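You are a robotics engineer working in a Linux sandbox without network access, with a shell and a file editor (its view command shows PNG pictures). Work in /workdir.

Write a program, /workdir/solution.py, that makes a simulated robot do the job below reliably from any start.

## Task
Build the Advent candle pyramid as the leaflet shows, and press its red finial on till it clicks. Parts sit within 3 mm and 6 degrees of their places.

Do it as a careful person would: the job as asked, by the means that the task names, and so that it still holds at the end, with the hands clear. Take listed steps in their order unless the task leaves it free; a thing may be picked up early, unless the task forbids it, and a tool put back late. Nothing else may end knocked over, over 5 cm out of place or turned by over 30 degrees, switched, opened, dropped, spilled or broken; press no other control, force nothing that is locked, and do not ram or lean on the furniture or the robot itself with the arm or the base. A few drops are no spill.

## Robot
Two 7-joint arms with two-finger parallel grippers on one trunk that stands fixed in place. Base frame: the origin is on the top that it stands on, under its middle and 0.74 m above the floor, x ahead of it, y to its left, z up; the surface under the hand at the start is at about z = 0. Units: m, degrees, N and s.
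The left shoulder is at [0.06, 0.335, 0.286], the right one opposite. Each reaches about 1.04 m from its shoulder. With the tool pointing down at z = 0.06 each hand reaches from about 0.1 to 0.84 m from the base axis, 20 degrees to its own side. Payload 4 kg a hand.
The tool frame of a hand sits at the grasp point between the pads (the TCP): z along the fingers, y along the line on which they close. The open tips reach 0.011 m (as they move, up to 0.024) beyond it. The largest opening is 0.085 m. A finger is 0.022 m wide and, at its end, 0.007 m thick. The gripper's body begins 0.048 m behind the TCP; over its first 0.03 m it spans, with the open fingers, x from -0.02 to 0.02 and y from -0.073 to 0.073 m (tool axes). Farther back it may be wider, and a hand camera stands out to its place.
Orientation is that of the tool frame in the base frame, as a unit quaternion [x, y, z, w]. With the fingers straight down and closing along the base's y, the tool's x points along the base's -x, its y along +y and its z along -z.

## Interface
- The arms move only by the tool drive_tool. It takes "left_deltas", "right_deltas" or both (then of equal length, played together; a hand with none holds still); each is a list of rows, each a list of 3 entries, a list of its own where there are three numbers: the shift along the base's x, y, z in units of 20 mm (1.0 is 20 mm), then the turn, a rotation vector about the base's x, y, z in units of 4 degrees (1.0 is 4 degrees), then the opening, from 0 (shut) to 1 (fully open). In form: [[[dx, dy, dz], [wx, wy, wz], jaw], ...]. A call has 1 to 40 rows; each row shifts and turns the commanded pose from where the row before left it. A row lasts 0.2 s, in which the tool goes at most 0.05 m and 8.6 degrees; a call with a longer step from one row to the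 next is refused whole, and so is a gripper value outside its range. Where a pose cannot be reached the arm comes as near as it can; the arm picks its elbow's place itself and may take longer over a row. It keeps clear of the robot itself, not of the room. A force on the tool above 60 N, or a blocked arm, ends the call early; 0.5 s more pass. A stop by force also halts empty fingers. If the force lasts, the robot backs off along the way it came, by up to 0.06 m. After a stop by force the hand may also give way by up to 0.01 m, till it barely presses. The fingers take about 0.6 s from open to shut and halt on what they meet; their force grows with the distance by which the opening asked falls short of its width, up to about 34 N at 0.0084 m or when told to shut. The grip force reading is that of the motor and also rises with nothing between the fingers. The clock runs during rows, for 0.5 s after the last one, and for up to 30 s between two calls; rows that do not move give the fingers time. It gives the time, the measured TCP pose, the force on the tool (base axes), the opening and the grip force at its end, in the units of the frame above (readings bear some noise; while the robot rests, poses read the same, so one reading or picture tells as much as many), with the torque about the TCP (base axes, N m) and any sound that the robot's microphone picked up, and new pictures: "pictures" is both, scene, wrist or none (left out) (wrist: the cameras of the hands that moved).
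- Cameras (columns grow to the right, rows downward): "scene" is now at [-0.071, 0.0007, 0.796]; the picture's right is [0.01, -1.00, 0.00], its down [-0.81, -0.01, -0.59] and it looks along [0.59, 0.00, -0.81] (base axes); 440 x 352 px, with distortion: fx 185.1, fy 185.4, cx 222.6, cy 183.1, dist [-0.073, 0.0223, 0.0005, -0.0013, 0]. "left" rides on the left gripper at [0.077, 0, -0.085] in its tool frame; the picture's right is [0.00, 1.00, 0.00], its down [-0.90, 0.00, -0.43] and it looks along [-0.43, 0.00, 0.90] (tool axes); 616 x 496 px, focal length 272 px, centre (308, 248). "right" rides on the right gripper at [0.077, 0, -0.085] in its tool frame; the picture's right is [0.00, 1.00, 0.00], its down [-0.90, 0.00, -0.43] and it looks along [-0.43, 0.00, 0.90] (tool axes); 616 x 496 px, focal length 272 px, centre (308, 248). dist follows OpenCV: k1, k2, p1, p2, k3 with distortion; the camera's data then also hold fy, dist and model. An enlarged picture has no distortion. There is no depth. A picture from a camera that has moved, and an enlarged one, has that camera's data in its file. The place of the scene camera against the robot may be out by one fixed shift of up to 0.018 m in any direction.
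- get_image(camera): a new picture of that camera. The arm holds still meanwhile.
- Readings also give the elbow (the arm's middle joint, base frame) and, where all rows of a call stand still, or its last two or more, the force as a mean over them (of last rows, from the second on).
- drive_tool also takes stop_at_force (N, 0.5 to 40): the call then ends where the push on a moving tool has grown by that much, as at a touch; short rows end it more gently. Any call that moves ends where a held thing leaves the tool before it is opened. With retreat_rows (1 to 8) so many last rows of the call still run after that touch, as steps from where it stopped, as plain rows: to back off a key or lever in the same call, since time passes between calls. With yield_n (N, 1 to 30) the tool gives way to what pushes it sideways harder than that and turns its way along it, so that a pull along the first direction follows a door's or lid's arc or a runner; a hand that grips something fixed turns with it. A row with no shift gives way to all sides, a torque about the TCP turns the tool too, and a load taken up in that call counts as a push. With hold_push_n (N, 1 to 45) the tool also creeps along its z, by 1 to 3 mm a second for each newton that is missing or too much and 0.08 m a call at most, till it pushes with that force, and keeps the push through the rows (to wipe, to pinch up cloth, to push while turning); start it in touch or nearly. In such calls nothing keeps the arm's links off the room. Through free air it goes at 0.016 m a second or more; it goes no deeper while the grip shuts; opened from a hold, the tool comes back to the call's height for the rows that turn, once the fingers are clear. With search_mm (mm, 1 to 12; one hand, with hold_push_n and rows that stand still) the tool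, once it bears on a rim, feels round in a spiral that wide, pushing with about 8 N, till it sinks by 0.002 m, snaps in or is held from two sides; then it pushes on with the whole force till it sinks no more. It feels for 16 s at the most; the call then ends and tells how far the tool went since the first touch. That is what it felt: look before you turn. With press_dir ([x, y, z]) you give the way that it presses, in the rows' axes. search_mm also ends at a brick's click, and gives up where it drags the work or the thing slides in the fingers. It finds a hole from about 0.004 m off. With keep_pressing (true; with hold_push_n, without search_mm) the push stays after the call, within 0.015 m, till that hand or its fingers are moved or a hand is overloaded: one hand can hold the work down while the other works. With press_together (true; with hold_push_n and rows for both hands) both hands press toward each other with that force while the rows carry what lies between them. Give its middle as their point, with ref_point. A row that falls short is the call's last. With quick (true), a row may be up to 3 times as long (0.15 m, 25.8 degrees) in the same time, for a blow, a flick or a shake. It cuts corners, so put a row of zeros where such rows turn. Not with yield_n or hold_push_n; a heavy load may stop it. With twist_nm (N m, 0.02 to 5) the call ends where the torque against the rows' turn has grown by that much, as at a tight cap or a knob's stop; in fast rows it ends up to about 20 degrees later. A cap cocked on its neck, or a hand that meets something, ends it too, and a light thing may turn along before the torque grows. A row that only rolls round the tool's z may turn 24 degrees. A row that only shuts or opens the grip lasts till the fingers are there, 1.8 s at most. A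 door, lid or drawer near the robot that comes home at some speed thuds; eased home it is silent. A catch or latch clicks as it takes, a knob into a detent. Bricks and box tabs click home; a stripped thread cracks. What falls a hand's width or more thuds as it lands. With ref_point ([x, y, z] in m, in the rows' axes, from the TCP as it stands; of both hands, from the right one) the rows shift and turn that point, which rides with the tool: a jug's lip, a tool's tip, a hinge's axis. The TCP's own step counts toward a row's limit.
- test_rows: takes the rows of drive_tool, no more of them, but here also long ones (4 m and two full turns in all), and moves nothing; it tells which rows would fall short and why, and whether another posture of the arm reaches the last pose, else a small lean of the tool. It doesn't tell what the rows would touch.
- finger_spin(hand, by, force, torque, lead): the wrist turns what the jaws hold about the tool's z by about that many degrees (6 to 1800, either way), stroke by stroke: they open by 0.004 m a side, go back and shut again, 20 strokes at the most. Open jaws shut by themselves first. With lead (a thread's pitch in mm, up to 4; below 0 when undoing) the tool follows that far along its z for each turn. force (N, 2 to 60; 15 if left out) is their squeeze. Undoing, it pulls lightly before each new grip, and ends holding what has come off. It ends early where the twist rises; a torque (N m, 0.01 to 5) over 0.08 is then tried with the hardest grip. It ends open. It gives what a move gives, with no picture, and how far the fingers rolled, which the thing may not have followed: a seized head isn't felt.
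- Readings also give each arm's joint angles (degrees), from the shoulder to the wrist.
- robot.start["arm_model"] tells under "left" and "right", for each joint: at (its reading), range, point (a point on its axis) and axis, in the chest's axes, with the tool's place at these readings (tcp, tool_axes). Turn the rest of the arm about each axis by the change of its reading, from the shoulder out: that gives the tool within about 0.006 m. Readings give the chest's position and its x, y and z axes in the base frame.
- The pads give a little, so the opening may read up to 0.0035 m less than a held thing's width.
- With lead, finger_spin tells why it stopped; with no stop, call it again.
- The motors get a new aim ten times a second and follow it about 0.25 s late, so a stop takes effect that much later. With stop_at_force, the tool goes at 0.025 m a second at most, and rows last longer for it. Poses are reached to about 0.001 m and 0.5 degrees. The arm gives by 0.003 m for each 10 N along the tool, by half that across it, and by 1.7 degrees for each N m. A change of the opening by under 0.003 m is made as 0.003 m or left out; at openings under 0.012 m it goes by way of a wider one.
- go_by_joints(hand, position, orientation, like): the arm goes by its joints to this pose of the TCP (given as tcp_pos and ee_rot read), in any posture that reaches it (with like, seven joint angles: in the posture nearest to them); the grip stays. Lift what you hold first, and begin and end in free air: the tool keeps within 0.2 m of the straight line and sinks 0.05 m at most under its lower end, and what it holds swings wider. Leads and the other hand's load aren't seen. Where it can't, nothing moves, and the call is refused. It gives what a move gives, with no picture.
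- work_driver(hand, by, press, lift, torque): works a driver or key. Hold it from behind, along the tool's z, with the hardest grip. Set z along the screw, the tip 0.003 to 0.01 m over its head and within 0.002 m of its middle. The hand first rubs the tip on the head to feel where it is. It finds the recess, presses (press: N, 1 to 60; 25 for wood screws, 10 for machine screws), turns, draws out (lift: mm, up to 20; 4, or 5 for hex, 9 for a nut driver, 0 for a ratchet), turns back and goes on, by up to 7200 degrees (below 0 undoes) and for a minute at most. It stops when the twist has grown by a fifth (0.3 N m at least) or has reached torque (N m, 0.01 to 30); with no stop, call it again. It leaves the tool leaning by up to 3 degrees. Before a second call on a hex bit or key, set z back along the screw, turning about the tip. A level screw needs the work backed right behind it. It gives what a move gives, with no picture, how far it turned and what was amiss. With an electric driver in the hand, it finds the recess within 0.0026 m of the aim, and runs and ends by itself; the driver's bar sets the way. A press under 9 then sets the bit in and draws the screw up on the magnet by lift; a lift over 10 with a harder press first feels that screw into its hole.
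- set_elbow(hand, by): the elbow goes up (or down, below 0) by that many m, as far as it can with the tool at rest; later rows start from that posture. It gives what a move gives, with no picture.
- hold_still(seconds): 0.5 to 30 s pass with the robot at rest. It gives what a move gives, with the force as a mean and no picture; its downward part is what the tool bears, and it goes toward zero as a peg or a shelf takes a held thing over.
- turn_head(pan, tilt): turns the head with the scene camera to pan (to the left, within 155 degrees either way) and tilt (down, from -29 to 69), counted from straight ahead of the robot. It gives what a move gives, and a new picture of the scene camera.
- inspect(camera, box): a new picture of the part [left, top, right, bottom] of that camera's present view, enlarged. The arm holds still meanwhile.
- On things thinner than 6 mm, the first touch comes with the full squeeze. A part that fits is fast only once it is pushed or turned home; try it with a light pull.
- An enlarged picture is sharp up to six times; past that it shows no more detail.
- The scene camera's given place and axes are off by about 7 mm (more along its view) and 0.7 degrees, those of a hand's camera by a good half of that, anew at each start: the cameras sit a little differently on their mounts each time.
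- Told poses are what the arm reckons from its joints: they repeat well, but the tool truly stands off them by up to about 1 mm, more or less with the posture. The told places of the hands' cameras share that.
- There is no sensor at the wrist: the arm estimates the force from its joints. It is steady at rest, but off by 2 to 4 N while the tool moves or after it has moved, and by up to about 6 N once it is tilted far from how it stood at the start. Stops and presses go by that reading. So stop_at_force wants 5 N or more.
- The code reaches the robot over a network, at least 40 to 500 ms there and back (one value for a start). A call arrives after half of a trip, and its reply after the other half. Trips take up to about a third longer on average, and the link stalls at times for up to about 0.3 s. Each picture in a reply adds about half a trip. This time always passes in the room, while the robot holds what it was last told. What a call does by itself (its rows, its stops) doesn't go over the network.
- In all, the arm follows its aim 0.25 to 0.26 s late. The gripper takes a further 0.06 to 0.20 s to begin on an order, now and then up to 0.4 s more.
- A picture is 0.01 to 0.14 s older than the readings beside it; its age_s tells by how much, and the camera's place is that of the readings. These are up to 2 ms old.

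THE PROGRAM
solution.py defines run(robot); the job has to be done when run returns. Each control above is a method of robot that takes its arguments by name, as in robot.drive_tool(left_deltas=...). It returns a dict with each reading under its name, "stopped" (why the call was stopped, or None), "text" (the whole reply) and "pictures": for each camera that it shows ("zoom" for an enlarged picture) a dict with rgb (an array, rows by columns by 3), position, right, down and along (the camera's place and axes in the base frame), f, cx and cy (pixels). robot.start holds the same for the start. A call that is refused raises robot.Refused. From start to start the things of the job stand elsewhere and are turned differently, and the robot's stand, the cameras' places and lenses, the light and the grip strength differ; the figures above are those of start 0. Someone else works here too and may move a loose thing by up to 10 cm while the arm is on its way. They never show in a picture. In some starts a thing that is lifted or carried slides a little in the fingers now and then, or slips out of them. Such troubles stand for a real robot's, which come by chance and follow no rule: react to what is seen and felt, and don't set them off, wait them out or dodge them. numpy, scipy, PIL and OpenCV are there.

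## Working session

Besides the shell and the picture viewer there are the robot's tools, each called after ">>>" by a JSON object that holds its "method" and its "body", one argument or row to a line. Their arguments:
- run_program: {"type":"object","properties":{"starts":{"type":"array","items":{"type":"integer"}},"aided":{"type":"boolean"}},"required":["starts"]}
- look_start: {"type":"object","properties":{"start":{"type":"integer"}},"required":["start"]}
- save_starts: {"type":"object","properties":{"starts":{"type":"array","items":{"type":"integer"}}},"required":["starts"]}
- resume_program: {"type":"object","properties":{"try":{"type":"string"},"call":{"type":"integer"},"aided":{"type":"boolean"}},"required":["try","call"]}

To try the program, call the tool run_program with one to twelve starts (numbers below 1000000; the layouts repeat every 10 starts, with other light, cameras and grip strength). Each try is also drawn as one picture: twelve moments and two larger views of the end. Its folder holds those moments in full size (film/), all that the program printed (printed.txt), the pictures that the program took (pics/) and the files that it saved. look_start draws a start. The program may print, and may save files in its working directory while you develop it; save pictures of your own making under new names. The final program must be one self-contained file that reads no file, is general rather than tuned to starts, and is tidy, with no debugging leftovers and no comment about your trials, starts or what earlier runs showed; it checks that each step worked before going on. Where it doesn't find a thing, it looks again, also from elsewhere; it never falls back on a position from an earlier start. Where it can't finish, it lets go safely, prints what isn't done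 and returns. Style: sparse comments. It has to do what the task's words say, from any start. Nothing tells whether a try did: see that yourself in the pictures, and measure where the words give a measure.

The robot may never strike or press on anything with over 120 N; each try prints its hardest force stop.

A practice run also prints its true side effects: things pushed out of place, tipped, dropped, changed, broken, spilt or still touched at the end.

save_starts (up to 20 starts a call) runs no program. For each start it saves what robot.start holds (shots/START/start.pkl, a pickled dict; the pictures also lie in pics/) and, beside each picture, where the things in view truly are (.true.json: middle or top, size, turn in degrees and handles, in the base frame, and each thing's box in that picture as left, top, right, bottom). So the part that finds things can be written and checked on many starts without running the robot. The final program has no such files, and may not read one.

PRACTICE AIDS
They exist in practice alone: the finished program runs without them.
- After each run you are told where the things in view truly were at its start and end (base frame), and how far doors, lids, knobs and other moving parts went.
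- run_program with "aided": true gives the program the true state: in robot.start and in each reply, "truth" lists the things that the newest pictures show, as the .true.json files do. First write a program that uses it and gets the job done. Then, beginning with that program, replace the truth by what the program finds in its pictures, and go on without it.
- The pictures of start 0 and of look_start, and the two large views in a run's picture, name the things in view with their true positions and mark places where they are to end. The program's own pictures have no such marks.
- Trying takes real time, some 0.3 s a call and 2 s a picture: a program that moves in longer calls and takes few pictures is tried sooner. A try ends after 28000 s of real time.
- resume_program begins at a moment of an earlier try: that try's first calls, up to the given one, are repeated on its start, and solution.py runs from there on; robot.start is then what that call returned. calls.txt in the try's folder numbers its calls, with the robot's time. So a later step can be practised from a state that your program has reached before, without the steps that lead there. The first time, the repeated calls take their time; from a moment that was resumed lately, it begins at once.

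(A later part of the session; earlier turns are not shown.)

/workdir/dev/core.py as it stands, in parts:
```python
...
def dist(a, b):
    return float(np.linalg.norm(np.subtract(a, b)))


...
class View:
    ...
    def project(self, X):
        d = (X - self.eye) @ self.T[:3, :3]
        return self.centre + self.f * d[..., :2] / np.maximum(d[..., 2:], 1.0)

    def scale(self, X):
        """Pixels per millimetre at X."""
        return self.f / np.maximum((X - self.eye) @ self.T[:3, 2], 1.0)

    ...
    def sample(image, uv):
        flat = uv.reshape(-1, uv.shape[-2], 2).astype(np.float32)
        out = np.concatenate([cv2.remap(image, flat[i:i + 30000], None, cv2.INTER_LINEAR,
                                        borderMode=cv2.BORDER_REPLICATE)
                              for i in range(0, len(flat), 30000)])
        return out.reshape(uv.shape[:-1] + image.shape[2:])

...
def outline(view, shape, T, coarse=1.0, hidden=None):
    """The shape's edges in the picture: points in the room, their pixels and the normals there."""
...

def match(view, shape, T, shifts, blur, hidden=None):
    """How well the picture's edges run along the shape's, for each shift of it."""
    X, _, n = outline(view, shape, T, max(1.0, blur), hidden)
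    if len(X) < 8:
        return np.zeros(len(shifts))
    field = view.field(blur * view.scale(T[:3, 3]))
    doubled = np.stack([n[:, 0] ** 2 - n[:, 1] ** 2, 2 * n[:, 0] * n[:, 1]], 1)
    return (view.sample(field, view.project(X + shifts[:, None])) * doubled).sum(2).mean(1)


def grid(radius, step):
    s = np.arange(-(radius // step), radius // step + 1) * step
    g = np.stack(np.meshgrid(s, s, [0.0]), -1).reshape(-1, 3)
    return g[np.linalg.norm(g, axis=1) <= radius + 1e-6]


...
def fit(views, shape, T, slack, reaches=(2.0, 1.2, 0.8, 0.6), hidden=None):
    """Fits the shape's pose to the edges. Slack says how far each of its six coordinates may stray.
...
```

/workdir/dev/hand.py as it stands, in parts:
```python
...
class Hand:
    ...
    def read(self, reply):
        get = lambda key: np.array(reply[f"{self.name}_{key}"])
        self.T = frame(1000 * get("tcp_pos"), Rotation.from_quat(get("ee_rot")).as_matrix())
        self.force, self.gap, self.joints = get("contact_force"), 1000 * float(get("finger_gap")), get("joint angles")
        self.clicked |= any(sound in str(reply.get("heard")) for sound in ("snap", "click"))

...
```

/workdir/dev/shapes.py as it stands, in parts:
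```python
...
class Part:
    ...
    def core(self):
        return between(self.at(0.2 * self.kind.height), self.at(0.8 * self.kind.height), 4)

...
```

```bash
cd /workdir && sed -n 1,400p dev/job.py
```

```text
# ---------------------------------------------------------------- grips

@dataclass(eq=False)
class Grip:
    """A pose of the tool, the height on the part at which it grips, and the part's width there."""
    T: np.ndarray
    z: float
    width: float
    play: float = 13.0
    drawback: float = 0.0


def top_grips(part, short=0.0, slant=0.0):
    """Grips from the part's top. They may stop short of the usual depth, or slant between the pads."""
    kind = part.kind
    z = kind.tip + short + 11 * abs(np.sin(np.radians(slant)))
    hold = frame((0, 0, z), turn(y=slant)) @ frame((0, 0, reach(kind.width)), DOWN)
    spins = range(45, 360, 90) if kind is CROSS else range(0, 360, 15)
    return [Grip(T @ hold, z, kind.width, drawback=short + abs(slant) / 4) for T in spun(part.T, spins)]


def side_grips(part):
    kind, grips = part.kind, []
    for z in {*kind.holds, *np.arange(5, kind.height - 10, 12)}:
        width = kind.girth(z)
        for depth, yaw, slant in product((7, 4.5, 2), (0, 180), (0, -20, 20, -40, 40)):
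            T = tool(part.at(z), bearing(part.T[:3, 2]) + yaw) @ frame(R=turn(y=slant))
            T = backed(T, reach(width) - depth)
            if width < 60 and T[:3, 2] @ part.T[:3, 2] > -0.77:
                drawback = abs(slant) / 4 + 10 * (z not in kind.holds) + 20 * (not top_is_free(kind, inv(T) @ part.T))
                grips.append(Grip(T, z, width, drawback=drawback))
    return grips


def covered_to(grip):
    """Up to what height the fingers cover a part that sits so between them."""
    return apply(inv(grip), list(product((-11, 11), [0], (4, 24))))[:, 2].max()


def top_is_free(kind, grip):
    return grip[2, 2] > -0.2 and covered_to(grip) < max(kind.tip, 8)


def held_by_top(hand):
    return hand.grip[2, 2] < -0.85


def hover(kind, T):
    return backed(T, max(kind.height - kind.tip + 15, 45))


def clear_height(boxes, T, cloud):
    T = raised(T, max(0, BASE_TOP + 15 - lowest(boxes, T)))
    while clearance(boxes, T, cloud) < 14:
        T = raised(T, 8)
    return T[2, 3]


def over(hand, T, parts):
    """The pose, raised till the hand and its load are higher than all these parts."""
    top = max((p.cloud[:, 2].max() for p in parts), default=0) + 10
    return raised(T, max(0, top - lowest(hand.boxes(), T)))


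# ---------------------------------------------------------------- the job

class Job:
    def __init__(self, robot):
        self.troubles = (Trouble, robot.Refused)
        self.hands = [Hand(robot, "left"), Hand(robot, "right")]
        self.active, self.shaken = self.hands[0], False
        self.base, self.trays, self.parts, self.seats = upright(480, 0, BASE_TOP), {}, [], leaflet()
        self.turntable = next(seat for seat in self.seats if seat.kind is TURNTABLE)

    # ------------------------------------------------------------ what is where

    def known(self, without=None):
        gone = [without] + [hand.part for hand in self.hands]
        return [p for p in self.parts if p.state != "lost" and p not in gone]

    def cloud(self, without=None):
        return np.concatenate([np.zeros((0, 3))] + [p.cloud for p in self.known(without)])

    def headroom(self, X):
        """How high the lowest of these points is above the table, the trays and the base."""
        ground = BASE_TOP * (np.hypot(*apply(inv(self.base), X)[:, :2].T) < 101)
        for T, size in self.trays.values():
            ground = np.maximum(ground, TRAY_TOP * np.all(np.abs(apply(inv(T), X)[:, :2]) < np.add(size, 1), 1))
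        return (X[:, 2] - ground).min()

    def room(self, part, X):
        """How far these points are, seen from above, from the other parts and from the steps that they lie beside."""
        things = [self.cloud(part)]
        if X[:, 2].min() < TRAY_TOP:
            things += [apply(self.base, circle(100, 100, 0))]
            things += [apply(T, rectangle(*size).cloud) for T, size in self.trays.values()]
        return cdist(X[:, :2], np.concatenate(things)[:, :2]).min(1)

    def goal(self, seat):
        T = seat.on.part.T if seat.on else self.base
        return upright(*T[:3, 3], yaw_of(T)) @ seat.offset

    def note_move(self, seat, by):
        """Notes that the part in a seat, or the base for none, has moved with all that it bears."""
        if seat:
            seat.part.T = by @ seat.part.T
        else:
            self.base = by @ self.base
        for borne in self.seats:
            if borne.on is seat and borne.part:
                self.note_move(borne, by)

    # ------------------------------------------------------------ moving about

    def travel(self, hand, goal):
        """Rises till the way is clear, crosses over while turning, and comes down."""
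        if lean_of(goal) < 10 and hand.joints[5] < 0:
            hand.unwind()
        boxes, cloud = hand.boxes(), self.cloud()
        for _ in range(2):
            way = hand.way_to(goal)
            z = maximum_filter1d([clear_height(boxes, T, cloud) for T in way], 3)
            z = np.minimum(np.maximum.accumulate(z), np.maximum.accumulate(z[::-1])[::-1])
            if hand.go(*[raised(T, h - T[2, 3]) for T, h in zip(way, z)], goal):
                break
            if dist(hand.p, goal[:3, 3]) < 4:
                return
        raise Trouble(f"the {hand.name} hand did not get to {goal[:3, 3].round()}")

    def park(self, hand):
        rest = tool((450, 400 * hand.side, 300), 120 * hand.side)
        if dist(hand.p, rest[:3, 3]) > 10:
            self.travel(hand, rest)

    def other(self, hand):
        return self.hands[hand is self.hands[0]]

    def use(self, hand):
        self.park(self.other(hand))
        self.active = hand
        return hand

    def hand_for(self, spot):
        return self.use(self.hands[int(spot[1] < 0)])

    def choose(self, hand, grips, part):
        """Of these grips, one that the arm reaches and that leaves the most room round the hand."""
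        cloud = self.cloud(part)

        def cost(grip):
            boxes = hand_boxes(grip.width + grip.play)
            room = min(clearance(boxes, grip.T, cloud[cloud[:, 2] > lowest(boxes, grip.T)]), 14) + grip.play
            return grip.drawback + abs(hand.yaw(grip.T) - 180 * hand.side) / 40 + lean_of(grip.T) / 10 - room

        for grip in sorted((g for g in grips if hand.can_turn_to(g.T)), key=cost):
            if lean_of(grip.T) < 10 or hand.can_reach(grip.T):
                b = hand_boxes(grip.width + grip.play); print(' chose z %.0f play %.0f drawback %.0f room %.1f' % (grip.z, grip.play, grip.drawback, clearance(b, grip.T, cloud[cloud[:, 2] > lowest(b, grip.T)])))  #D
                return grip
        raise Trouble(f"the {hand.name} hand has no way to the {part.kind.name}")

    def clear_grips(self, part, grips):
        """Those of the grips with which the hand meets nothing, each opened as wide as there is room for."""
        cloud = self.cloud(part)

        def is_clear(grip):
            boxes = hand_boxes(grip.width + grip.play)
            return (self.headroom(corners(boxes, grip.T)) > 0.5 and clearance(boxes[4:], grip.T, part.cloud) > 1
                    and all(clearance(boxes, backed(grip.T, back), cloud) > 1 for back in (0, 25, 50)))

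        tries = ([grip, replace(grip, play=6.0)] for grip in grips if lean_of(grip.T) < 50)
        return [grip for widths in tries if (grip := next(filter(is_clear, widths), None))]

    # ------------------------------------------------------------ finding things

    def find_base(self, hand):
        whole = Group([(BASE_RIM, np.eye(4)), (BASE, np.eye(4))]
                      + [(s.kind.shape, inv(self.base) @ s.part.T) for s in self.seats if s.part])
        hand.jaw = 1.0
        for x, y, yaw in ((500, 0, 180), (480, 100, 110), (480, -100, 250)):
            self.travel(hand, tool((x, y * hand.side, 320), yaw * hand.side))
            views = [hand.look()]
            T, _ = search(views, whole, spun(self.base, range(-42, 45, 6)), grid(220, 4), 4)
            T, score = search(views, whole, spun(T, range(-44, 45, 2)), grid(8, 1.5), 1.5, hand.hidden)
            print('base', hand.name, T[:3, 3], 'yaw %.1f score %.2f' % (yaw_of(T), score)); keep(views[0], 'base', pose=T)  #D
            if score > 0.3:
                T, _ = fit(views, whole, T, (3, 3, 0, 0, 0, 2), hidden=hand.hidden)
                return self.note_move(None, T @ inv(self.base))
        raise Trouble("the base is not to be seen")

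    def calibrate(self, hand):
        """Finds how the camera truly sits on the hand, from the base's holes seen from several sides."""
        self.find_base(self.use(hand))
        seen = []

        def misfit(x):
            T, mount, out = upright(x[6], x[7], BASE_TOP, x[8]), screw(x), []
            for view, spot, uv in seen:
                view.T, X = view.told @ mount, apply(T, spot)
                out.append((view.project(X) - uv) / view.scale(X))
            return np.append(out, x[:6] * [0.03, 0.03, 0.03, 0.3, 0.3, 0.3])

        for yaw, rise, back, aside in ((225, 150, 0, 0), (260, 100, 50, 0), (180, 190, 0, 60), (180, 90, 50, 0),
                                       (135, 170, 30, -60), (90, 110, 50, 0), (45, 190, 0, 0)):
            yaw *= hand.side
            self.travel(hand, tool(self.base[:3, 3] + [*(polar(back, yaw) + polar(aside, yaw + 90)), rise], yaw))
            view = hand.look(self.base[:3, 3], 190)
            T, _ = search([view], BASE, spun(self.base, (-2, 0, 2)), grid(20, 1.5), 1.5, hand.hidden)
            T, _ = fit([view], BASE, T, (9, 9, 9, 2, 2, 5), hidden=hand.hidden)
            for *spot, r in BASE_HOLES:
                U, share = fit([view], hole(r), T @ frame(spot), (1, 1, 0, 0, 0, 0), (1.0, 0.8), hand.hidden)
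                uv = view.project(U[:3, 3])
                if share > 0.55 and view.shows(uv, 15):
                    seen.append((view, spot, uv))
            guess = [0] * 6 + [*self.base[:2, 3], yaw_of(self.base)]
            best = least_squares(misfit, guess, loss="soft_l1", f_scale=0.2)
            hand.mount, self.base = screw(best.x), upright(*best.x[6:8], BASE_TOP, best.x[8])
        print('cal', hand.name, len(seen), best.x.round(2), best.fun.std().round(3))  #D
        hand.calibrated = len(seen) >= 12 and best.fun.std() < 0.5
        if not hand.calibrated:
            hand.mount = np.eye(4)
            raise Trouble(f"the {hand.name} camera's views of the base do not agree")

    def survey(self, hand, aside):
        """Finds the tray on this hand's side. Returns what seems to stand on it."""
        s, hand.jaw = hand.side, 1.0
        self.travel(hand, tool((480, 315 * s, 370), 90 * s))
        views, poses = [hand.look()], spun(upright(470, 315 * s, TRAY_TOP), range(-30, 31, 2))
        trays = [(*search(views, rectangle(*size), poses, grid(150, 4), 4), size) for size in TRAY_SIZES]
        T, score, size = max(trays, key=lambda tray: tray[1])
        for yaw in (90 * s, 270 * s):
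            self.travel(hand, tool((*(T[:2, 3] + polar(25, yaw) + polar(aside, yaw + 90)), 300), yaw))
            views.append(hand.look())
        T, _ = fit(views, rectangle(*size), T, (4, 4, 0, 0, 0, 2), (5, 3, 2), hand.hidden)
        self.trays[s] = T, size
        print('tray', T[:3, 3], 'yaw %.1f score %.2f' % (yaw_of(T), score), size); [keep(v, 'tray_%s%d' % (hand.name, k), pose=T, size=size) for k, v in enumerate(views)]  #D
        return [(score, part) for kind in KINDS for score, part in
                sweep(views[1:], kind, standing(kind, kind.stock), T[:2, 3], (170, 170), 4 if kind.wide else 2)
                if np.all(np.abs(apply(inv(T), part.at(0))[:2]) < size)]

    def take_stock(self):
        """Finds the parts that wait on the trays."""
        kept = [p for p in self.parts if p.state != "stocked"]
        for aside in (-40, 55, 10):
            sightings = [s for hand in (self.active, self.other(self.active))
                         for s in self.survey(self.use(hand), aside)]
            self.parts = list(kept)
            for score, part in sorted(sightings, key=lambda s: -s[0]):
                kind = part.kind
                free = all(dist(part.T[:2, 3], p.T[:2, 3]) > max(kind.radius, p.kind.radius) + 5 for p in self.parts)
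                if score > 0.36 and free and sum(p.kind is kind for p in self.parts) < kind.count:
                    self.parts.append(part)
            print('found', len(self.parts), ' '.join('%s %.2f' % (p.kind.name[:3], s) for s, p in sorted(sightings, key=lambda s: -s[0]) if p in self.parts), '| false', ' '.join(['%s %.2f' % (p.kind.name[:3], s) for s, p in sorted(sightings, key=lambda s: -s[0]) if all(dist(p.T[:2, 3], q.T[:2, 3]) > max(p.kind.radius, q.kind.radius) + 5 for q in self.parts)][:3]))  #D
            if len(self.parts) == len(self.seats):
                break

    def measure(self, hand, part, radius=7):
        """Looks at a standing part and corrects its pose. Returns the picture, or None if the part is not there."""
        kind, view = part.kind, hand.look_at(part, radius + 4)
        yaws = {TURNTABLE: range(-60, 60, 3), CROSS: range(-6, 7), FAN: range(-18, 18)}.get(kind, [0])
        T, score = search([view], kind.shape, spun(part.T, yaws), grid(radius, 1), 1, hand.hidden)
        T, _ = fit([view], kind.shape, T, (3, 3, 0.1, 0.1, 0.1, 3 * kind.wide), hidden=hand.hidden)
        print(' measure', kind.name, T[:3, 3], 'moved', T[:3, 3] - part.T[:3, 3], 'yaw %.1f score %.2f share %.2f' % (yaw_of(T), score, _)); keep(view, kind.name + '_measure', pose=T, tool=hand.T, gap=hand.gap)  #D
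        if score < 0.33:
            return None
        part.T = upright(*T[:2, 3], part.T[2, 3], yaw_of(T))
        return view

    def find_mark(self, hand, seat, T, mark):
        view = hand.look(T[:3, 3], 190 if mark is POSTS else 50)
        yaws = range(-3, 4) if mark is POSTS else [0]
        U, score = search([view], mark, spun(T, yaws), grid(6, 0.7), 0.7, hand.hidden)
        U, _ = fit([view], mark, U, (3, 3, 0.1, 0, 0, 3 if mark is POSTS else 0), hidden=hand.hidden)
        print(' seat yaw %.0f' % hand.yaw(hand.T), U[:3, 3], 'moved', U[:3, 3] - T[:3, 3], 'score %.2f share %.2f' % (score, _)); keep(view, seat.kind.name + '_seat', pose=U, tool=hand.T, gap=hand.gap, grip=hand.grip, mark=[k for k, v in globals().items() if v is mark])  #D
        if score < 0.33:
            raise Trouble(f"the seat of the {seat.kind.name} is not where it was")
        return U

    def find_turn(self, hand, most=48):
        """Sees how the turntable stands, by its holes and the singers in them."""
        T = self.turntable.part.T
        borne = [(s.kind.shape, s.offset) for s in self.seats if s.on is self.turntable and s.part]
        whole, view = Group([(TURNTABLE.shape, np.eye(4)), *borne]), hand.look(T[:3, 3] + [0, 0, 25], 130)
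        U, _ = search([view], whole, spun(T, range(-most, most, 4)), grid(4, 2), 2, hand.hidden)
        U, score = search([view], whole, spun(U, range(-3, 4)), grid(2, 1), 1, hand.hidden)
        U, _ = fit([view], whole, U, (2, 2, 0.1, 0, 0, 3), hidden=hand.hidden)
        print(' turn %.1f moved' % wrap(yaw_of(U) - yaw_of(self.base), 120), U[:3, 3] - T[:3, 3], 'by %.1f score %.2f' % (yaw_of(U @ inv(T)), score)); keep(view, 'turntable_turn', pose=U)  #D
        if score < 0.3:
            raise Trouble("the turntable is not where it was")
        spin = wrap(yaw_of(U) - yaw_of(T), 120 if sum(shape is SINGER.shape for shape, _ in borne) % 3 == 0 else 360)
        self.note_move(self.turntable, upright(*U[:2, 3], T[2, 3], yaw_of(T) + spin) @ inv(T))

    def check_grip(self, hand):
        """Looks whether the held part has slid or swung in the fingers, and corrects its pose there."""
        kind, grip = hand.part.kind, hand.grip
        views = [hand.look_at(Part(kind, hand.T @ grip), 12)]
        views[0].T = LENS @ hand.mount
        poses = spun(grip, range(-14, 15, 2)) if kind.wide else [
            about((0, 0, 24), turn(x=roll)) @ grip for roll in (0, -1.5, 1.5, -3, 3)]
        slack = np.array([0.02, 1, 2, 0.1, 0.02, 3] if kind.wide else [0.02, 1, 2, 1.5, 0.02, 0])
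        slides = np.array(list(product([0], (0, -1, 1), np.arange(-5, 13, 0.5))))
        G, score = search(views, kind.shape, poses, slides, 1, hand.hidden)
        swung = [about((0, 0, 18), turn(y=swing)) @ G for swing in range(-16, 17)]
        S, better = search(views, kind.shape, swung, np.array(list(product((0, -1, 1), [0], range(-4, 5)))), 1,
                           hand.hidden)
        if better > score + 0.1:
            G, _ = fit(views, kind.shape, S, np.maximum(slack, (0.5, 0, 0, 0, 3, 0)), hidden=hand.hidden)
            print('SWUNG')  #D
        else:
            G, _ = fit(views, kind.shape, G, slack, hidden=hand.hidden)
            if not -2.5 < G[2, 3] - grip[2, 3] < 1.5: print('SLID')  #D
            if -2.5 < G[2, 3] - grip[2, 3] < 1.5:
                G[2, 3] = grip[2, 3]
        print(' grip', grip[:3, 3], 'moved', G[:3, 3] - grip[:3, 3], rotvec(G[:3, :3] @ grip[:3, :3].T), 'score %.2f share %.2f gap %.1f' % (score, _, hand.gap), '| slid', S[:3, 3] - grip[:3, 3], rotvec(S[:3, :3] @ grip[:3, :3].T), '%.2f vs %.2f share 0' % (better, score)); keep(views[0], kind.name + '_grip', pose=G, slid=S, before=grip, gap=hand.gap)  #D
        if max(score, better) > 0.33:
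            hand.grip = G
        if score > 0.45:
            hand.middle = apply(G, (0, 0, kind.tip))[1]

    # ------------------------------------------------------------ fallen parts

    def look_round(self, hand, part, poses):
        views = []
        for T in poses:
            self.travel(hand, T)
            views.append(hand.look_at(part, 25))
        return views

    def is_loose(self, found):
        """Whether a sighting is clear of the leaflet's pictures and of the parts whose places are known."""
        return found.middle[0] > 290 and all(cdist(found.core, p.core).min() > 10 for p in self.known())

    def suspects(self, part, poses):
        """What may be a fallen part: first round where it was last, then all over the table."""
        kind, last = part.kind, np.clip(part.middle[:2], (380, -450), (560, 450))
        odd = resting(kind, (18, 50), (30, 55, 75, 115)) + resting(kind, (45, 75, 105, 135, 165), (0, *kind.lies))
        areas = [(last, (135, 225), poses), (last, (45, 290), poses + odd)]
        areas += [(centre, (135, 225), poses) for centre in product((540, 330), (0, 330, -330))]
        for centre, yaws, poses in areas:
            hand, views = self.hand_for(centre), []
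            hand.jaw = 1.0
            for yaw in yaws:
                self.travel(hand, tool((*centre, 280), yaw * hand.side))
                views.append(hand.look())
                keep(views[-1], kind.name + '_seek', known=[(p.kind.name, p.T) for p in self.known()], poses=len(poses))  #D
            t0 = _time.process_time()  #D
            sightings = (p for score, p in sweep(views, kind, poses, centre, (150, 150), 3) if score > 0.2)
            rated = [(refine(views, p, [1.5]), p) for p in distinct(filter(self.is_loose, sightings), 16, [0.5])]
            print(' seek', centre, '%.0fs' % (_time.process_time() - t0), ' '.join('%d,%d,%d:%.2f' % (*p.middle, s) for s, p in sorted(rated, key=lambda r: -r[0])[:8]))  #D
            yield from [p for rating, p in sorted(rated, key=lambda r: -r[0]) if rating > 0.08 and self.is_loose(p)][:6]

    def examine(self, guess, poses):
        """Finds from close by how a part lies. Returns None if there is no such part."""
        kind, hand = guess.kind, self.hand_for(guess.middle)
        spot = (*np.clip(guess.middle[:2], (340, -600), (640, 600)), guess.middle[2] + 110)
        near = [p for p in self.known() if dist(p.middle[:2], spot[:2]) < 100] + [guess]
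        hand.jaw = 1.0
        views = self.look_round(hand, guess, [over(hand, tool(spot, a * hand.side), near) for a in (260, 160, 60)])
        rivals = [guess, Part(kind, guess.T @ about((0, 0, kind.height / 2), turn(x=180)))]
        rivals += distinct((p for _, p in sweep(views, kind, poses, guess.middle[:2], (0, 0), 2)), 4, [0, 1])
        rated = [(refine(views, p, (3, 2, 1)), p) for p in rivals]
        best = max(rated, key=lambda r: r[0]); print(' examine', kind.name, best[1].middle, 'tilt %.1f' % tilt_of(best[1].T), 'axis', best[1].T[:3, 2], 'low %.1f' % best[1].cloud[:, 2].min(), np.array([(r[0], 1) for r in rated]).ravel()); [keep(v, kind.name + '_examine%d' % k, pose=best[1].T) for k, v in enumerate(views)]  #D
        rated = [(rating * sum(len(outline(v, kind.shape, p.T)[0]) for v in views) ** 0.5, p)
                 for rating, p in rated if rating > 0.15 and self.is_loose(p)]
        return max(rated, key=lambda r: r[0])[1] if rated else None

    def seek(self, part, seat):
        kind, ruled_out = part.kind, []
        levels = {0, 18, max(18, round(self.goal(seat)[2, 3]))}
        poses = [T for z in levels for T in standing(kind, z)] + resting(kind, levels, kind.lies)
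        expected, part.state = [Part(kind, part.T)] * (part.state == "fallen"), "lost"
        for guess in chain(expected, self.suspects(part, poses)):
            if all(dist(guess.middle, spot) > 12 for spot in ruled_out):
                ruled_out.append(guess.middle)
                if found := self.examine(guess, poses):
                    part.T, part.state = found.T, "fallen"
                    return
        raise Impasse(f"the fallen {kind.name} is nowhere to be seen")

    def retrieve(self, part, seat):
        """Picks up a fallen part, or else draws it toward a place where that can be done."""
        self.seek(part, seat)
        hand = self.hand_for(part.middle)
        grips = top_grips(part) + top_grips(part, 3)
        if tilt_of(part.T) > 10:
            grips += [grip for slant in (-26, -14, 14, 26) for grip in top_grips(part, 0, slant)]
        if tilt_of(part.T) > 35:
            grips += side_grips(part)
        grips = self.clear_grips(part, [grip for grip in grips if hand.can_turn_to(grip.T)])
        print(' clear grips', len(grips))  #D
        try:
            grip = self.choose(hand, grips, part)
        except Trouble:
            return self.drag(hand, part)
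        hand.jaw = (grip.width + grip.play) / 85
        self.travel(hand, backed(grip.T, 50))
        self.grasp(hand, part, grip)
        hand.go(raised(hand.aim, 30), step=7)
```

```bash
cd /workdir && sed -n 400,760p dev/job.py; cat dev/drop.py dev/plan.py dev/hooks.py; cat build.sh clean.sh
```

```text
    def drag(self, hand, part):
        """Rolls or slides a part a little toward free room, with the shut fingertips on top of it."""
        X = part.cloud
        tops = X[X[:, 2] > X[:, 2].max() - 1.5]
        strokes = {}
        for heading, ahead, top in product(range(0, 360, 30), (0, 5), tops[::len(tops) // 6 + 1]):
            way = np.append(polar(1, heading), 0)
            gain = np.minimum(self.room(part, part.core + 10 * way), 40).mean()
            for yaw in (heading, heading + 180):
                T = tool(top + ahead * way + [0, 0, reach(0)], yaw)
                start, end = (Grip(frame(s * way) @ T, 0, -6, 6, ahead / 5 - 10 * gain) for s in (0, 20 - 2 * ahead))
                if len(self.clear_grips(part, [start, end])) == 2:
                    strokes[start] = end.T[:3, 3] - T[:3, 3]
        start = self.choose(hand, strokes, part)
        hand.jaw = 0.0
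        self.travel(hand, raised(start.T, 15))
        hand.feel((0, 0, -20))
        print(' drag', strokes[start], 'touch', hand.p - start.T[:3, 3])  #D
        hand.go(frame(strokes[start] - [0, 0, 1.2]) @ hand.aim, step=3, touching=True, stop_at_force=15)
        hand.go(raised(hand.aim, 30), step=5)
        part.T = frame(strokes[start] / 2) @ part.T

    def lay_down(self, hand):
        """Lays the held part across a free patch of the table."""
        part, (x, _, z) = hand.part, hand.grip[:3, 2]
        level = frame(R=turn(y=0 if part.kind.wide else np.clip(wrap(bearing((x, z)), 180), -40, 40)))
        poses = [tool((345, y, 0), yaw * hand.side) @ level for y in range(-120, 121, 30) for yaw in (90, 270)]
        poses = [raised(T, -lowest(hand.boxes(), T)) for T in poses]
        T = max(poses, key=lambda T: self.room(part, Part(part.kind, T @ hand.grip).cloud).min())
        print(' lay down', T[:3, 3], 'lean %.0f' % lean_of(T))  #D
        self.travel(hand, raised(T, 40))
        hand.feel((0, 0, -42))
        part.T, part.state = hand.T @ hand.grip, "fallen"
        self.release(hand, 60)

    def hand_over(self, giver):
        """Passes a part that is held by its side to the other hand, which takes it by its top."""
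        part, taker, s = giver.part, self.other(giver), giver.side
        kind, along = part.kind, giver.grip[:3, 2]
        lean, short = np.degrees(np.arccos(-along[2])) / 2, max(0, covered_to(giver.grip) + 1 - kind.tip)
        offer = tool((470, 20 * s, 150), s * (270 if along[0] < 0 else 90), (-s * lean, 0))
        take = tool((470, -20 * s, 150), -s * 180, (s * lean, 0))
        rise = max(clear_height(hand.boxes(), T, self.cloud()) for hand, T in ((giver, offer), (taker, take))) - 130
        self.travel(giver, raised(offer, rise))
        part.T = giver.T @ giver.grip

        def top_grip():
            return min(top_grips(part, short), key=lambda g: np.linalg.norm(rotvec(g.T[:3, :3] @ take[:3, :3].T)))

        self.active, taker.jaw = taker, 1.0
        views = self.look_round(taker, part, spun(backed(top_grip().T, kind.height - kind.tip + 50), (-50, 50, 0)))
        T, _ = search(views, kind.shape, [part.T], cube(5, 1.5), 2)
        T, score = search(views, kind.shape, [T], cube(3, 0.5), 1)
        T, _ = fit(views, kind.shape, T, (2, 2, 2, 0.5, 0.1, 0.1))
        print(' offered', kind.name, T[:3, 3] - part.T[:3, 3], rotvec(T[:3, :3] @ part.T[:3, :3].T), 'score %.2f share %.2f' % (score, _)); [keep(v, kind.name + '_offered%d' % k, pose=T, before=part.T) for k, v in enumerate(views)]  #D
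        if score < 0.25:
            self.lay_down(self.use(giver))
            return
        part.T = T
        self.grasp(taker, part, top_grip())
        self.release(giver, 80)

    # ------------------------------------------------------------ handling parts

    def grasp(self, hand, part, grip):
        T = grip.T @ frame((0, -hand.middle, 0))
        near, hand.jaw = backed(T, 12), (grip.width + grip.play) / 85
        hand.go(backed(T, (T[:3, 3] - hand.p) @ T[:3, 2]), near, step=20)
        hand.settle(np.zeros(3), near[:3, 3])
        hand.feel(12 * T[:3, 2], 4)
        if dist(hand.p, T[:3, 3]) > 3:
            raise Trouble(f"the fingers met something beside the {part.kind.name}")
        hand.open_to(0)
        print(' closed yaw %.0f lean %.0f gap %.1f' % (hand.yaw(T), lean_of(T), hand.gap), hand.force, 'off', hand.p - T[:3, 3])  #D
        if abs(hand.gap - grip.width) > 4 or hand.gap < 3.5:
            raise Trouble(f"the fingers did not close on the {part.kind.name}")
        hand.take(part, grip.z)

    def release(self, hand, back):
        hand.part = None
        hand.open_to(hand.gap + 12)
        hand.go(backed(hand.aim, back), step=12)

    def pick(self, part, seat):
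        hand, kind = self.hand_for(part.middle), part.kind
        grip = self.choose(hand, top_grips(part), part)
        hand.jaw, above = (grip.width + grip.play) / 85, hover(kind, grip.T)
        near = [p for p in self.parts if p.state == "stocked" and dist(p.T[:2, 3], part.T[:2, 3]) < 200]
        self.travel(hand, over(hand, above, near))
        view = self.measure(hand, part)
        if view and hand.p[2] > above[2, 3] + 10:
            hand.go(above, step=25)
            view = self.measure(hand, part)
        if not view:
            raise Trouble(f"the {kind.name} is not where it was")
        part.home, grips = part.T, top_grips(part)
        if kind is SINGER and (face := facing(view, part.T)) is not None:
            part.T = face
            grips = [g for g in grips if hand.can_turn_to(self.goal(seat) @ inv(face) @ g.T)]
        self.grasp(hand, part, self.choose(hand, grips, part))
        hand.go(raised(hand.aim, 20), step=7)

    def next_part(self, seat):
        """The part for a seat: a fallen one first, else the nearest."""
        goal = self.goal(seat)
        if all(p.state == "seated" for p in self.parts if p.kind is seat.kind):
            self.parts.append(Part(seat.kind, goal, state="lost"))
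        return min((p for p in self.parts if p.kind is seat.kind and p.state != "seated"),
                   key=lambda p: (p.state == "stocked", dist(p.T[:2, 3], goal[:2, 3])))

    def fetch(self, seat):
        """Returns a hand that holds a part for this seat by its top."""
        for _ in range(14):
            hand = next((self.use(hand) for hand in self.hands if hand.part), None)
            if not hand:
                part = self.next_part(seat)
                (self.pick if part.state == "stocked" else self.retrieve)(part, seat)
            elif held_by_top(hand):
                return hand
            elif top_is_free(seat.kind, hand.grip):
                self.hand_over(hand)
            else:
                self.lay_down(hand)
        raise Impasse(f"the fingers cannot get at the fallen {seat.kind.name}")

    def pose_for(self, hand, goal):
        """The pose of the tool that sets the held part at a goal, if need be turned another way."""
        kind = hand.part.kind
        exact, turned = ([Grip(T @ inv(hand.grip), kind.tip, kind.width) for T in spun(goal, np.arange(0, 360, step))]
                         for step in (kind.period or 15, 15))
        return self.choose(hand, exact if any(hand.can_turn_to(g.T) for g in exact) else turned, hand.part).T

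    def place(self, hand, seat):
        part, kind, goal = hand.part, seat.kind, self.goal(seat)
        pose = self.pose_for(hand, goal)
        spin = inv(goal) @ pose @ hand.grip
        above = raised(pose, max(50, kind.gates[0] + 20))
        aside = above @ frame((-kind.aside[0], kind.aside[1] * hand.side, 0))
        self.travel(hand, over(hand, aside, [p for p in self.parts if p.state == "seated"]))
        goal = self.find_mark(hand, seat, goal, seat.mark)
        if hand.p[2] > aside[2, 3] + 10 and not kind.wide:
            hand.go(aside, step=25)
            goal = self.find_mark(hand, seat, goal, seat.mark)
        centres = [goal[:3, 3]] * len(kind.gates)
        if kind is CROSS:
            collar = raised(np.eye(4), kind.gates[1])
            centres[:2] = [(inv(collar) @ self.find_mark(hand, seat, collar @ goal, SPINDLE))[:3, 3]] * 2
        if kind.wide:
            hand.go(raised(above, hand.p[2] - above[2, 3]), step=25)
        self.check_grip(hand)
        hand.go(raised(goal @ spin @ inv(hand.grip), kind.gates[0] + 10), step=15)
        self.insert(hand, (goal @ spin)[:3, :3], centres)
        part.T, part.state, seat.part = goal @ spin, "seated", part
        self.release(hand, max(kind.height - kind.tip + 15, 45))

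    def insert(self, hand, R, centres):
        """Lowers the held part onto its seat. Where it catches, it is lifted, looked at and tried a little aside."""
        kind = hand.part.kind
        ends = [gate + 3 for gate in kind.gates[1:]] + [-1.5]
        for k, (centre, gate, end) in enumerate(zip(centres, kind.gates, ends)):
            for aside in [(0, 0, 0)] * 2 + circle(1.2, 6, 0) + circle(2.4, 0 if k else 10, 0):
                foot, spot = hand.grip[:3, 3], centre + aside + [0, 0, gate + 3]
                if k == 0:
                    hand.settle(foot, spot)
                elif dist(apply(hand.T, foot)[:2], spot[:2]) > 0.7:
                    hand.bring(foot, spot, touching=True)
                start, before = hand.aim, apply(hand.T, foot) - centre
                stopped = hand.feel((0, 0, end - before[2]))
                print(' insert gate', gate, before, '->', apply(hand.T, foot) - centre, hand.force, bool(stopped))  #D
                if apply(hand.T, foot)[2] - centre[2] < max(end, 0) + (5 if kind is FINIAL else 2.5):
                    break
                hand.go(start, step=4, touching=k > 0)
                self.check_grip(hand)
                held = hand.aim @ hand.grip
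                if np.linalg.norm(rotvec(R @ held[:3, :3].T)) > 1.5:
                    hand.go(frame(held[:3, 3], R) @ inv(hand.grip), touching=k > 0)
            else:
                raise Trouble(f"the {kind.name} did not go in")

    def check_seat(self, hand, seat, yaw):
        """Looks at a seated part, from several sides if need be. Returns the picture, or None if the part is gone."""
        part, kind = seat.part, seat.kind
        for _ in range(3):
            T = hover(kind, tool(part.at(kind.tip + reach(kind.width)), yaw))
            if dist(hand.p, T[:3, 3]) > 10 or abs(wrap(hand.yaw(hand.aim) - yaw)) > 5:
                self.travel(hand, raised(T, clear_height(hand.boxes(), T, self.cloud()) - T[2, 3]))
            if view := self.measure(hand, part, 5):
                return view
            yaw = hand.next_yaw()
        part.state, seat.part, seat.done = "lost", None, False

    def twist(self, hand, part, by):
        """Takes a seated part again and moves it in its plane."""
        grips = [g for g in top_grips(part)
                 if hand.can_turn_to(by @ g.T) and abs(hand.yaw(by @ g.T) - hand.yaw(g.T)) < 150]
        grip = self.choose(hand, self.clear_grips(part, grips), part)
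        hand.jaw = (grip.width + grip.play) / 85
        self.travel(hand, hover(part.kind, grip.T))
        self.grasp(hand, part, grip)
        spot = (by @ part.T @ inv(hand.grip))[:2, 3]
        hand.go(frame((*spot, hand.aim[2, 3]), (by @ hand.aim)[:3, :3]), touching=True)
        hand.part = None
        hand.open_to(grip.width + grip.play)
        hand.go(hover(part.kind, hand.aim), step=12)

    def align(self, hand, seat):
        """Checks that a part stands in its seat, and turns it the way that the leaflet shows."""
        part, kind, yaw = seat.part, seat.kind, hand.yaw(hand.aim)
        for allowed in np.arange(2, 6, 0.4):
            if kind is SINGER:
                self.find_turn(hand)
            view = self.check_seat(hand, seat, yaw)
            if not view:
                raise Slip(f"the {kind.name} has not stayed in its seat")
            if kind is SINGER:
                face, yaw = facing(view, part.T), hand.next_yaw()
                if face is None:
                    continue
                part.T = face
            spin = wrap(yaw_of(self.goal(seat)) - yaw_of(part.T), kind.period) if kind.period else 0.0
            print(' check', kind.name, 'off', part.T[:3, 3] - self.goal(seat)[:3, 3], 'error %.1f orbit 0' % spin)  #D
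            if abs(spin) < allowed:
                return
            by = about(part.T[:3, 3], turn(z=np.clip(spin, -120, 120)))
            self.twist(hand, part, by)
            part.T, yaw = by @ part.T, hand.yaw(hand.aim)
        raise Trouble(f"the {kind.name} does not face the right way")

    def lead_back(self, hand):
        """The turntable gives way to a touch. It is led back by a singer, or else by its hub."""
        table = self.turntable.part
        handles = [s.part for s in self.seats if s.kind is SINGER and s.part] or [table]
        for _ in range(6):
            off = wrap(yaw_of(self.base) - yaw_of(table.T), 120)
            handle = max(handles, key=lambda p: len(self.clear_grips(p, top_grips(p))))
            if abs(off) < 3 or not self.clear_grips(handle, top_grips(handle)):
                return
            print(' lead back %.1f' % off)  #D
            by = about(table.T[:3, 3], turn(z=np.clip(off, -20, 20)))
            self.twist(hand, handle, by)
            self.note_move(self.turntable, by)
            self.find_turn(hand)

    def press(self, hand, part):
        finger, top = np.array([0, 3.5, reach(0)]), part.at(part.kind.height)
        hand.open_to(0)
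        hand.settle(finger, top + [0, 0, 7])
        start, rest = hand.aim, hand.force[2]
        for depth in np.arange(1.5, 40, 1.5):
            stopped = hand.go(raised(start, -depth), touching=True)
            print(' press', apply(hand.T, finger) - top, hand.force)  #D
            if stopped or hand.clicked or hand.force[2] - rest > 50 or apply(hand.T, finger)[2] < top[2] - 8:
                break
        hand.go(raised(start, 20), step=6)
        hand.open_to(30)
        if not hand.clicked:
            raise Trouble("the finial did not click")

    def fill(self, seat):
        print(seat.kind.name, 'call', _n[0])  #D
        if not seat.part:
            self.place(self.fetch(seat), seat)
        hand = self.active
        self.align(hand, seat)
        if seat.kind is SINGER:
            self.lead_back(hand)
        if seat.kind is FINIAL and not any(h.clicked for h in self.hands):
            self.press(hand, seat.part)
            self.align(hand, seat)
        seat.done = True

    # ------------------------------------------------------------ the whole

    def review(self, hand):
        """After a fall, checks what has been built, as far as it is not covered."""
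        filled = [s for s in self.seats if s.part]
        if covers := [s for s in filled if s.kind in (CROSS, FAN)]:
            covers[-1].done = False
            return
        if self.turntable.part:
            self.find_turn(hand, 180)
        for seat in filled:
            if seat is not self.turntable and not self.check_seat(hand, seat, hand.yaw(hand.aim)):
                print(f"A {seat.kind.name} has been knocked out of its seat.")
        if self.turntable.part:
            self.lead_back(hand)

    def back_off(self):
        hand = self.active
        if hand.part and hand.part.state != "seated":
            hand.go(raised(hand.aim, 40), step=10)
        else:
            self.release(hand, 60)

    def look_again(self):
        """After a trouble, sees how things now stand."""
        self.back_off()
        if not self.parts:
            return
        hand = self.use(self.other(self.active) if self.active.part else self.active)
        self.find_base(hand)
        if self.shaken:
            self.review(hand)
            self.shaken = False
        elif not self.other(hand).part and all(p.state in ("stocked", "seated") for p in self.parts):
            self.take_stock()

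    def advance(self):
        for hand in self.hands:
            if not hand.calibrated:
                self.calibrate(hand)
        if not self.parts:
            self.take_stock()
        for seat in self.seats:
            if not seat.done:
                self.fill(seat)

    def build(self):
        for attempt in range(20):
            try:
                if attempt:
                    self.look_again()
                return self.advance()
            except self.troubles as trouble:
                print("Trouble:", trouble)
                self.shaken |= isinstance(trouble, Slip)
        raise Impasse("too many troubles")

    def stand_clear(self, hand):
        """Sets down what the hand still holds, and takes the hand away."""
        if hand.part and held_by_top(hand) and hand.part.home is not None:
            self.travel(self.use(hand), raised(self.pose_for(hand, hand.part.home), 40))
            hand.feel((0, 0, -42))
            self.release(hand, 60)
        elif hand.part:
            self.lay_down(self.use(hand))
        self.park(hand)


def run(robot):
    robot = spy(robot)  #D
    job = Job(robot)
    attach(job)  #D
    try:
        job.build()
        print("Done: the pyramid stands and its finial has clicked.")
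    except Impasse as impasse:
        print(f"Not done, as {impasse}. Still to be set:", ", ".join(s.kind.name for s in job.seats if not s.done))
    finally:
        for step in (job.back_off, *(partial(job.stand_clear, hand) for hand in (job.active, job.other(job.active)))):
            try:
                step()
            except job.troubles as trouble:
                print("Trouble:", trouble)
import os, re, traceback
def attach(job):
    m = re.search(r'start(\d+)', os.getcwd())
    seed = int(m[1]) if m else int(abs(job.hands[0].p.sum()) * 1000)
    rng = np.random.default_rng(seed + SALT)
    plan, upto = PLAN(seed, rng)
    print('plan', os.getcwd(), seed, sorted(plan), upto)
    current, done = [None], set()
    fill = job.fill
    def filled(seat):
        current[0] = job.seats.index(seat)
        if current[0] >= upto or current[0] in SKIP(seed):
            seat.done = True
            return
        return fill(seat)
    job.fill = filled
    def drop(robot, name, kw):
        hand = job.active
        rows = kw.get(hand.name + '_deltas') if name == 'drive_tool' else None
        if not rows or not hand.part or current[0] not in plan - done: return
        run = np.cumsum([np.hypot(*r[0][:2]) * 20 for r in rows])
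        if run[-1] < 60: return
        done.add(current[0])
        k = int(np.searchsorted(run, run[-1] * WHERE(rng)))
        wide = min(1, (hand.gap + 8) / 85)
        rows = rows[:k] + [[s, w, wide] for s, w, _ in rows[k:k + 2]] + [[[0, 0, 0], [0, 0, 0], wide]] * 2 + [[[0, 0, 0], [0, 0, 0], 0]] * 3
        r = dict(robot.drive_tool(**{hand.name + '_deltas': rows[-40:]}))
        r['stopped'] = r['text'] = 'the held thing left the tool'
        print('DROP', hand.part.kind.name, 'row', k, np.array(r[hand.name + '_tcp_pos']) * 1000)
        return r
    DROP.append(drop)
    EXTRA(job, seed, rng)
SKIP = lambda seed: ()
EXTRA = lambda job, seed, rng: None
SALT = 1
PLAN = lambda seed, rng: ([{4, 16}, {4, 17}, {4, 18}, {4, 19}, {16, 19}, {17, 19}, {18, 19}, {0, 17}, {1, 18}, {2, 16}][seed % 10], 20)
WHERE = lambda rng: rng.uniform(0, 1) ** 1.2


import pickle, builtins, time as _time
np.set_printoptions(precision=2, suppress=True, linewidth=200)
_n = [0]
DROP = []
def print(*a):
    with open('log.txt', 'a') as f:
        builtins.print(*a, file=f)
    if str(a[0]).startswith(('Not done', 'Done')): builtins.print(*a)
def keep(view, name, **extra):
    name = '%03d_%s' % (_n[0], name)
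    ok, png = cv2.imencode('.png', view.rgb.astype('u1'))
    pickle.dump(dict(png=png, T=view.T, told=view.told, f=view.f, centre=view.centre, **extra), open(name + '.pkl', 'wb'))
class spy:
    def __init__(self, robot): self.robot = robot; self.start = robot.start; self.Refused = robot.Refused; pickle.dump((0, 'start', {}, {k: v for k, v in robot.start.items() if k not in ('pictures', 'truth')}), open('calls.pk', 'wb'))
    def __getattr__(self, name):
        def call(**kw):
            r = DROP[0](self.robot, name, kw) if DROP else None
            r = r or getattr(self.robot, name)(**kw)
            _n[0] += 1
            if name not in ('inspect', 'get_image'):
                with open('calls.pk', 'ab') as f:
                    pickle.dump((_n[0], name, kw, {k: v for k, v in r.items() if k not in ('pictures', 'truth')}), f)
            odd = [l for l in r['text'].split('\n') if not l.startswith(('time', 'left_', 'right_', 'chest', 'head', 'left joints', 'right joints')) and l.strip()]
            if name not in ('inspect', 'get_image') and (r.get('stopped') or odd):
                print('   [%d %s] %s' % (_n[0], name, ' / '.join(l[:170] for l in odd)))
            return r
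        return call
cat dev/core.py dev/shapes.py dev/hand.py dev/hooks.py dev/drop.py dev/plan.py dev/job.py > solution.py
python3 -c "import solution"
cat dev/core.py dev/shapes.py dev/hand.py dev/job.py | grep -v '#D$' > solution.py
python3 -c "import solution"
```

```bash
cd /workdir && python3 - <<'E'
import re
s=open('dev/core.py').read()
old=s[s.index('def match('):s.index('def grid(')]
new='''def match(view, shape, T, shifts, blur, hidden=None):
    """How well the picture's edges run along the shape's, for each shift of it."""
    X, _, n = outline(view, shape, T, max(1.0, blur), hidden)
    if len(X) < 8:
        return np.zeros(len(shifts))
    X, n = (a[::len(a) // 700 + 1] for a in (X, n))
    field = view.field(blur * view.scale(T[:3, 3]))
    doubled = np.stack([n[:, 0] ** 2 - n[:, 1] ** 2, 2 * n[:, 0] * n[:, 1]], 1)
    return np.concatenate([(view.sample(field, view.project(X + shifts[i:i + 600, None])) * doubled).sum(2).mean(1)
                           for i in range(0, len(shifts), 600)])


'''
s=s.replace(old,new)
open('dev/core.py','w').write(s)
s=open('dev/job.py').read()
s=s.replace("            if score > 0.3:\n                T, _ = fit(views, whole","            if score > (0.12 if dist(T[:3, 3], self.base[:3, 3]) < 5 else 0.3):\n                T, _ = fit(views, whole")
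open('dev/job.py','w').write(s)
E
ls runs | tail -12; cat dev/story.py; python3 dev/story.py 028 0 200 | head -120
```

```text
027_start308
027_start309
028_start0
028_start1
028_start2
028_start3
028_start4
028_start5
028_start6
028_start7
028_start8
028_start9
import sys, glob, re
# one compact line per recovery
for d in sorted(glob.glob('/workdir/runs/%03d_start%s'%(int(sys.argv[1]), sys.argv[2] if len(sys.argv)>2 else '*'))):
    print('==',d.split('/')[-1]); cur=[]; on=False
    def flush():
        global cur
        if cur: print(' '.join(cur)[:int(sys.argv[3]) if len(sys.argv)>3 else 420])
        cur=[]
    for l in open(d+'/log.txt'):
        l=re.sub(r'\s+',' ',l.strip()); l=re.sub(r'(\d\d)\.\d*',r'\1',l).replace('[ ','[').replace(' ]',']')
        if l.startswith('DROP'): flush(); cur=[re.sub(r'row \d+ ','',l)]; on=True; continue
        if l.startswith(('Not done','A ')): flush(); print(l[:200]); continue
        if l.startswith('Trouble'):
            on=True
            if cur and cur[0].startswith('DROP') and len(cur)==1: continue
            cur.append('!'+l[9:70]); flush(); continue
        if l.startswith(('SLID','SWUNG')) and not on: print(l); continue
        if not on: continue
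        if re.match(r'\w+ call',l): cur.append('@'+l.split()[0][:3]+l.split()[-1])
        elif l.startswith('examine'):
            m=re.search(r'(\[.*?\]) tilt (\S+).*low (\S+) \[(.*)\]',l); v=[float(x) for x in m[4].split()]; s=max(a*b for a,b in zip(v[::2],v[1::2]))
            cur.append('X%.2f'%s if s<0.15 else 'ex%s t%s low%s %.2f'%(m[1],m[2],m[3],s))
        elif l.startswith('seek'): cur.append('S')
        elif l.startswith('clear grips'): cur.append('grips%s'%l.split()[2])
        elif l.startswith('closed'): cur.append('closed(%s,%s)'%(l.split()[4],l.split()[6]))
        elif l.startswith('insert'): cur.append('i')
        elif l.startswith(('SLID','SWUNG')): cur.append(l)
        elif l.startswith('drag'): cur.append('drag')
        elif l.startswith('lay down'): cur.append('lay')
        elif l.startswith('lead back'): cur.append('lead'+l.split()[2])
        elif l.startswith('found'): cur.append('stock'+l.split()[1])
        elif l.startswith('offered'): cur.append('offer'+re.search(r'score (\S+)',l)[1])
        elif l.startswith('test') and 'short' in l: cur.append('t-')
        elif l.startswith('check'): cur.append('OK'); flush(); on=False
        elif l.startswith('[') and 'left the tool' not in l and 'as was asked' not in l and 'test_rows' not in l and 'go_by' not in l: cur.append(l[:80])
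    flush()
== 028_start0
DROP turntable [466 -162 233] @tur161 S ex[456 -175 15] t179 low-0.5 0.44 grips6 closed(20,0.0) !the fingers did not close on the turntable
@tur182 ex[455 -175 14] t179 low-1.0 0.47 grips12 closed(20,6.0) offer0.54 closed(80,17) i OK
!the shaft is not where it was
stock19 stock19 stock19 @sha561 S X0.04 X0.03 X0.01 ex[483 -178 91] t0.2 low5.0 0.39 grips40 closed(0,7.1)
DROP shaft [543 -32 283]
A singer has been knocked out of its seat.
@sin639 S ex[481 -36 35] t111 low21 0.28 grips0 drag ex[481 -41 34] t112 low20 0.23 grips0 drag ex[482 -49 35] t111 low21 0.25 grips0 !the right hand has no way to the singer
@sin673 ex[482 -49 35] t111 low21 0.21 grips0 !the right hand has no way to the singer
@sin683 ex[482 -48 35] t111 low21 0.23 grips0 !the right hand has no way to the singer
@sin693 ex[482 -49 34] t111 low20 0.21 grips0 !the right hand has no way to the singer
@sin703 ex[482 -48 35] t111 low21 0.24 grips0 !the right hand has no way to the singer
@sin713 ex[482 -48 35] t111 low21 0.21 grips0 !the right hand has no way to the singer
@sin723 ex[482 -49 34] t111 low20 0.22 grips0 !the right hand has no way to the singer
@sin733 ex[482 -48 35] t111 low20 0.21 grips0 !the right hand has no way to the singer
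@sin743 ex[482 -49 34] t111 low20 0.22 grips0 !the right hand has no way to the singer
@sin753 ex[482 -49 34] t111 low20 0.20 grips0 !the right hand has no way to the singer
@sin763 ex[482 -48 35] t111 low21 0.24 grips0 !the right hand has no way to the singer
@sin773 ex[482 -49 35] t111 low21 0.24 grips0 !the right hand has no way to the singer
@sin783 ex[482 -49 35] t111 low21 0.23 grips0 !the right hand has no way to the singer
@sin793 ex[482 -49 35] t111 low21 0.24 grips0 !the right hand has no way to the singer
@sin803 ex[482 -49 35] t111 low21 0.24 grips0 !the right hand has no way to the singer
@sin813 ex[482 -49 35] t111 low21 0.24 grips0 !the right hand has no way to the singer
Not done, as too many troubles. Still to be set: singer, shaft, cross, fan, finial
```

```bash
cd /workdir && sh clean.sh && wc -l solution.py && awk 'length>120' solution.py | wc -l && grep -n "keep(\|_time\|spy\|attach" solution.py; python3 dev/story.py 028 7 400; python3 dev/story.py 028 8 400; python3 dev/story.py 028 2 300 | head -40
```

```text
1515 solution.py
0
== 028_start7
DROP holder [544 -122 81] @hol67 S ex[555 -152 14] t48 low-1.1 0.40 grips31 closed(48,20) i OK
DROP cross [438 23 242]
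A pillar has been knocked out of its seat.
@pil528 S X0.03 ex[506 -85 84] t0.2 low8.4 0.39 X0.04 X0.03 X0.03 S ex[423 -35 85] t6.4 low9.0 0.19 grips38 closed(6,15) i OK
SLID
!the cross did not go in
@cro688 i i i i i i SLID i i OK
== 028_start8
DROP holder [472 23 99] @hol87 S ex[486 -3.87 35] t47 low20 0.29 grips39 t- t- closed(35,20) i i i i i i OK
DROP fan [404 205 146] @cro597 OK
!the fingers met something beside the fan
== 028_start2
DROP turntable [467 -285 228] @tur161 S ex[471 -303 41] t16 low15 0.39 grips34 closed(3,17) i OK
!the turntable does not face the right way
stock20 @tur331 OK
!the turntable does not face the right way
stock20 @tur451 OK
DROP fan [426 226 136] @cro914 OK
```

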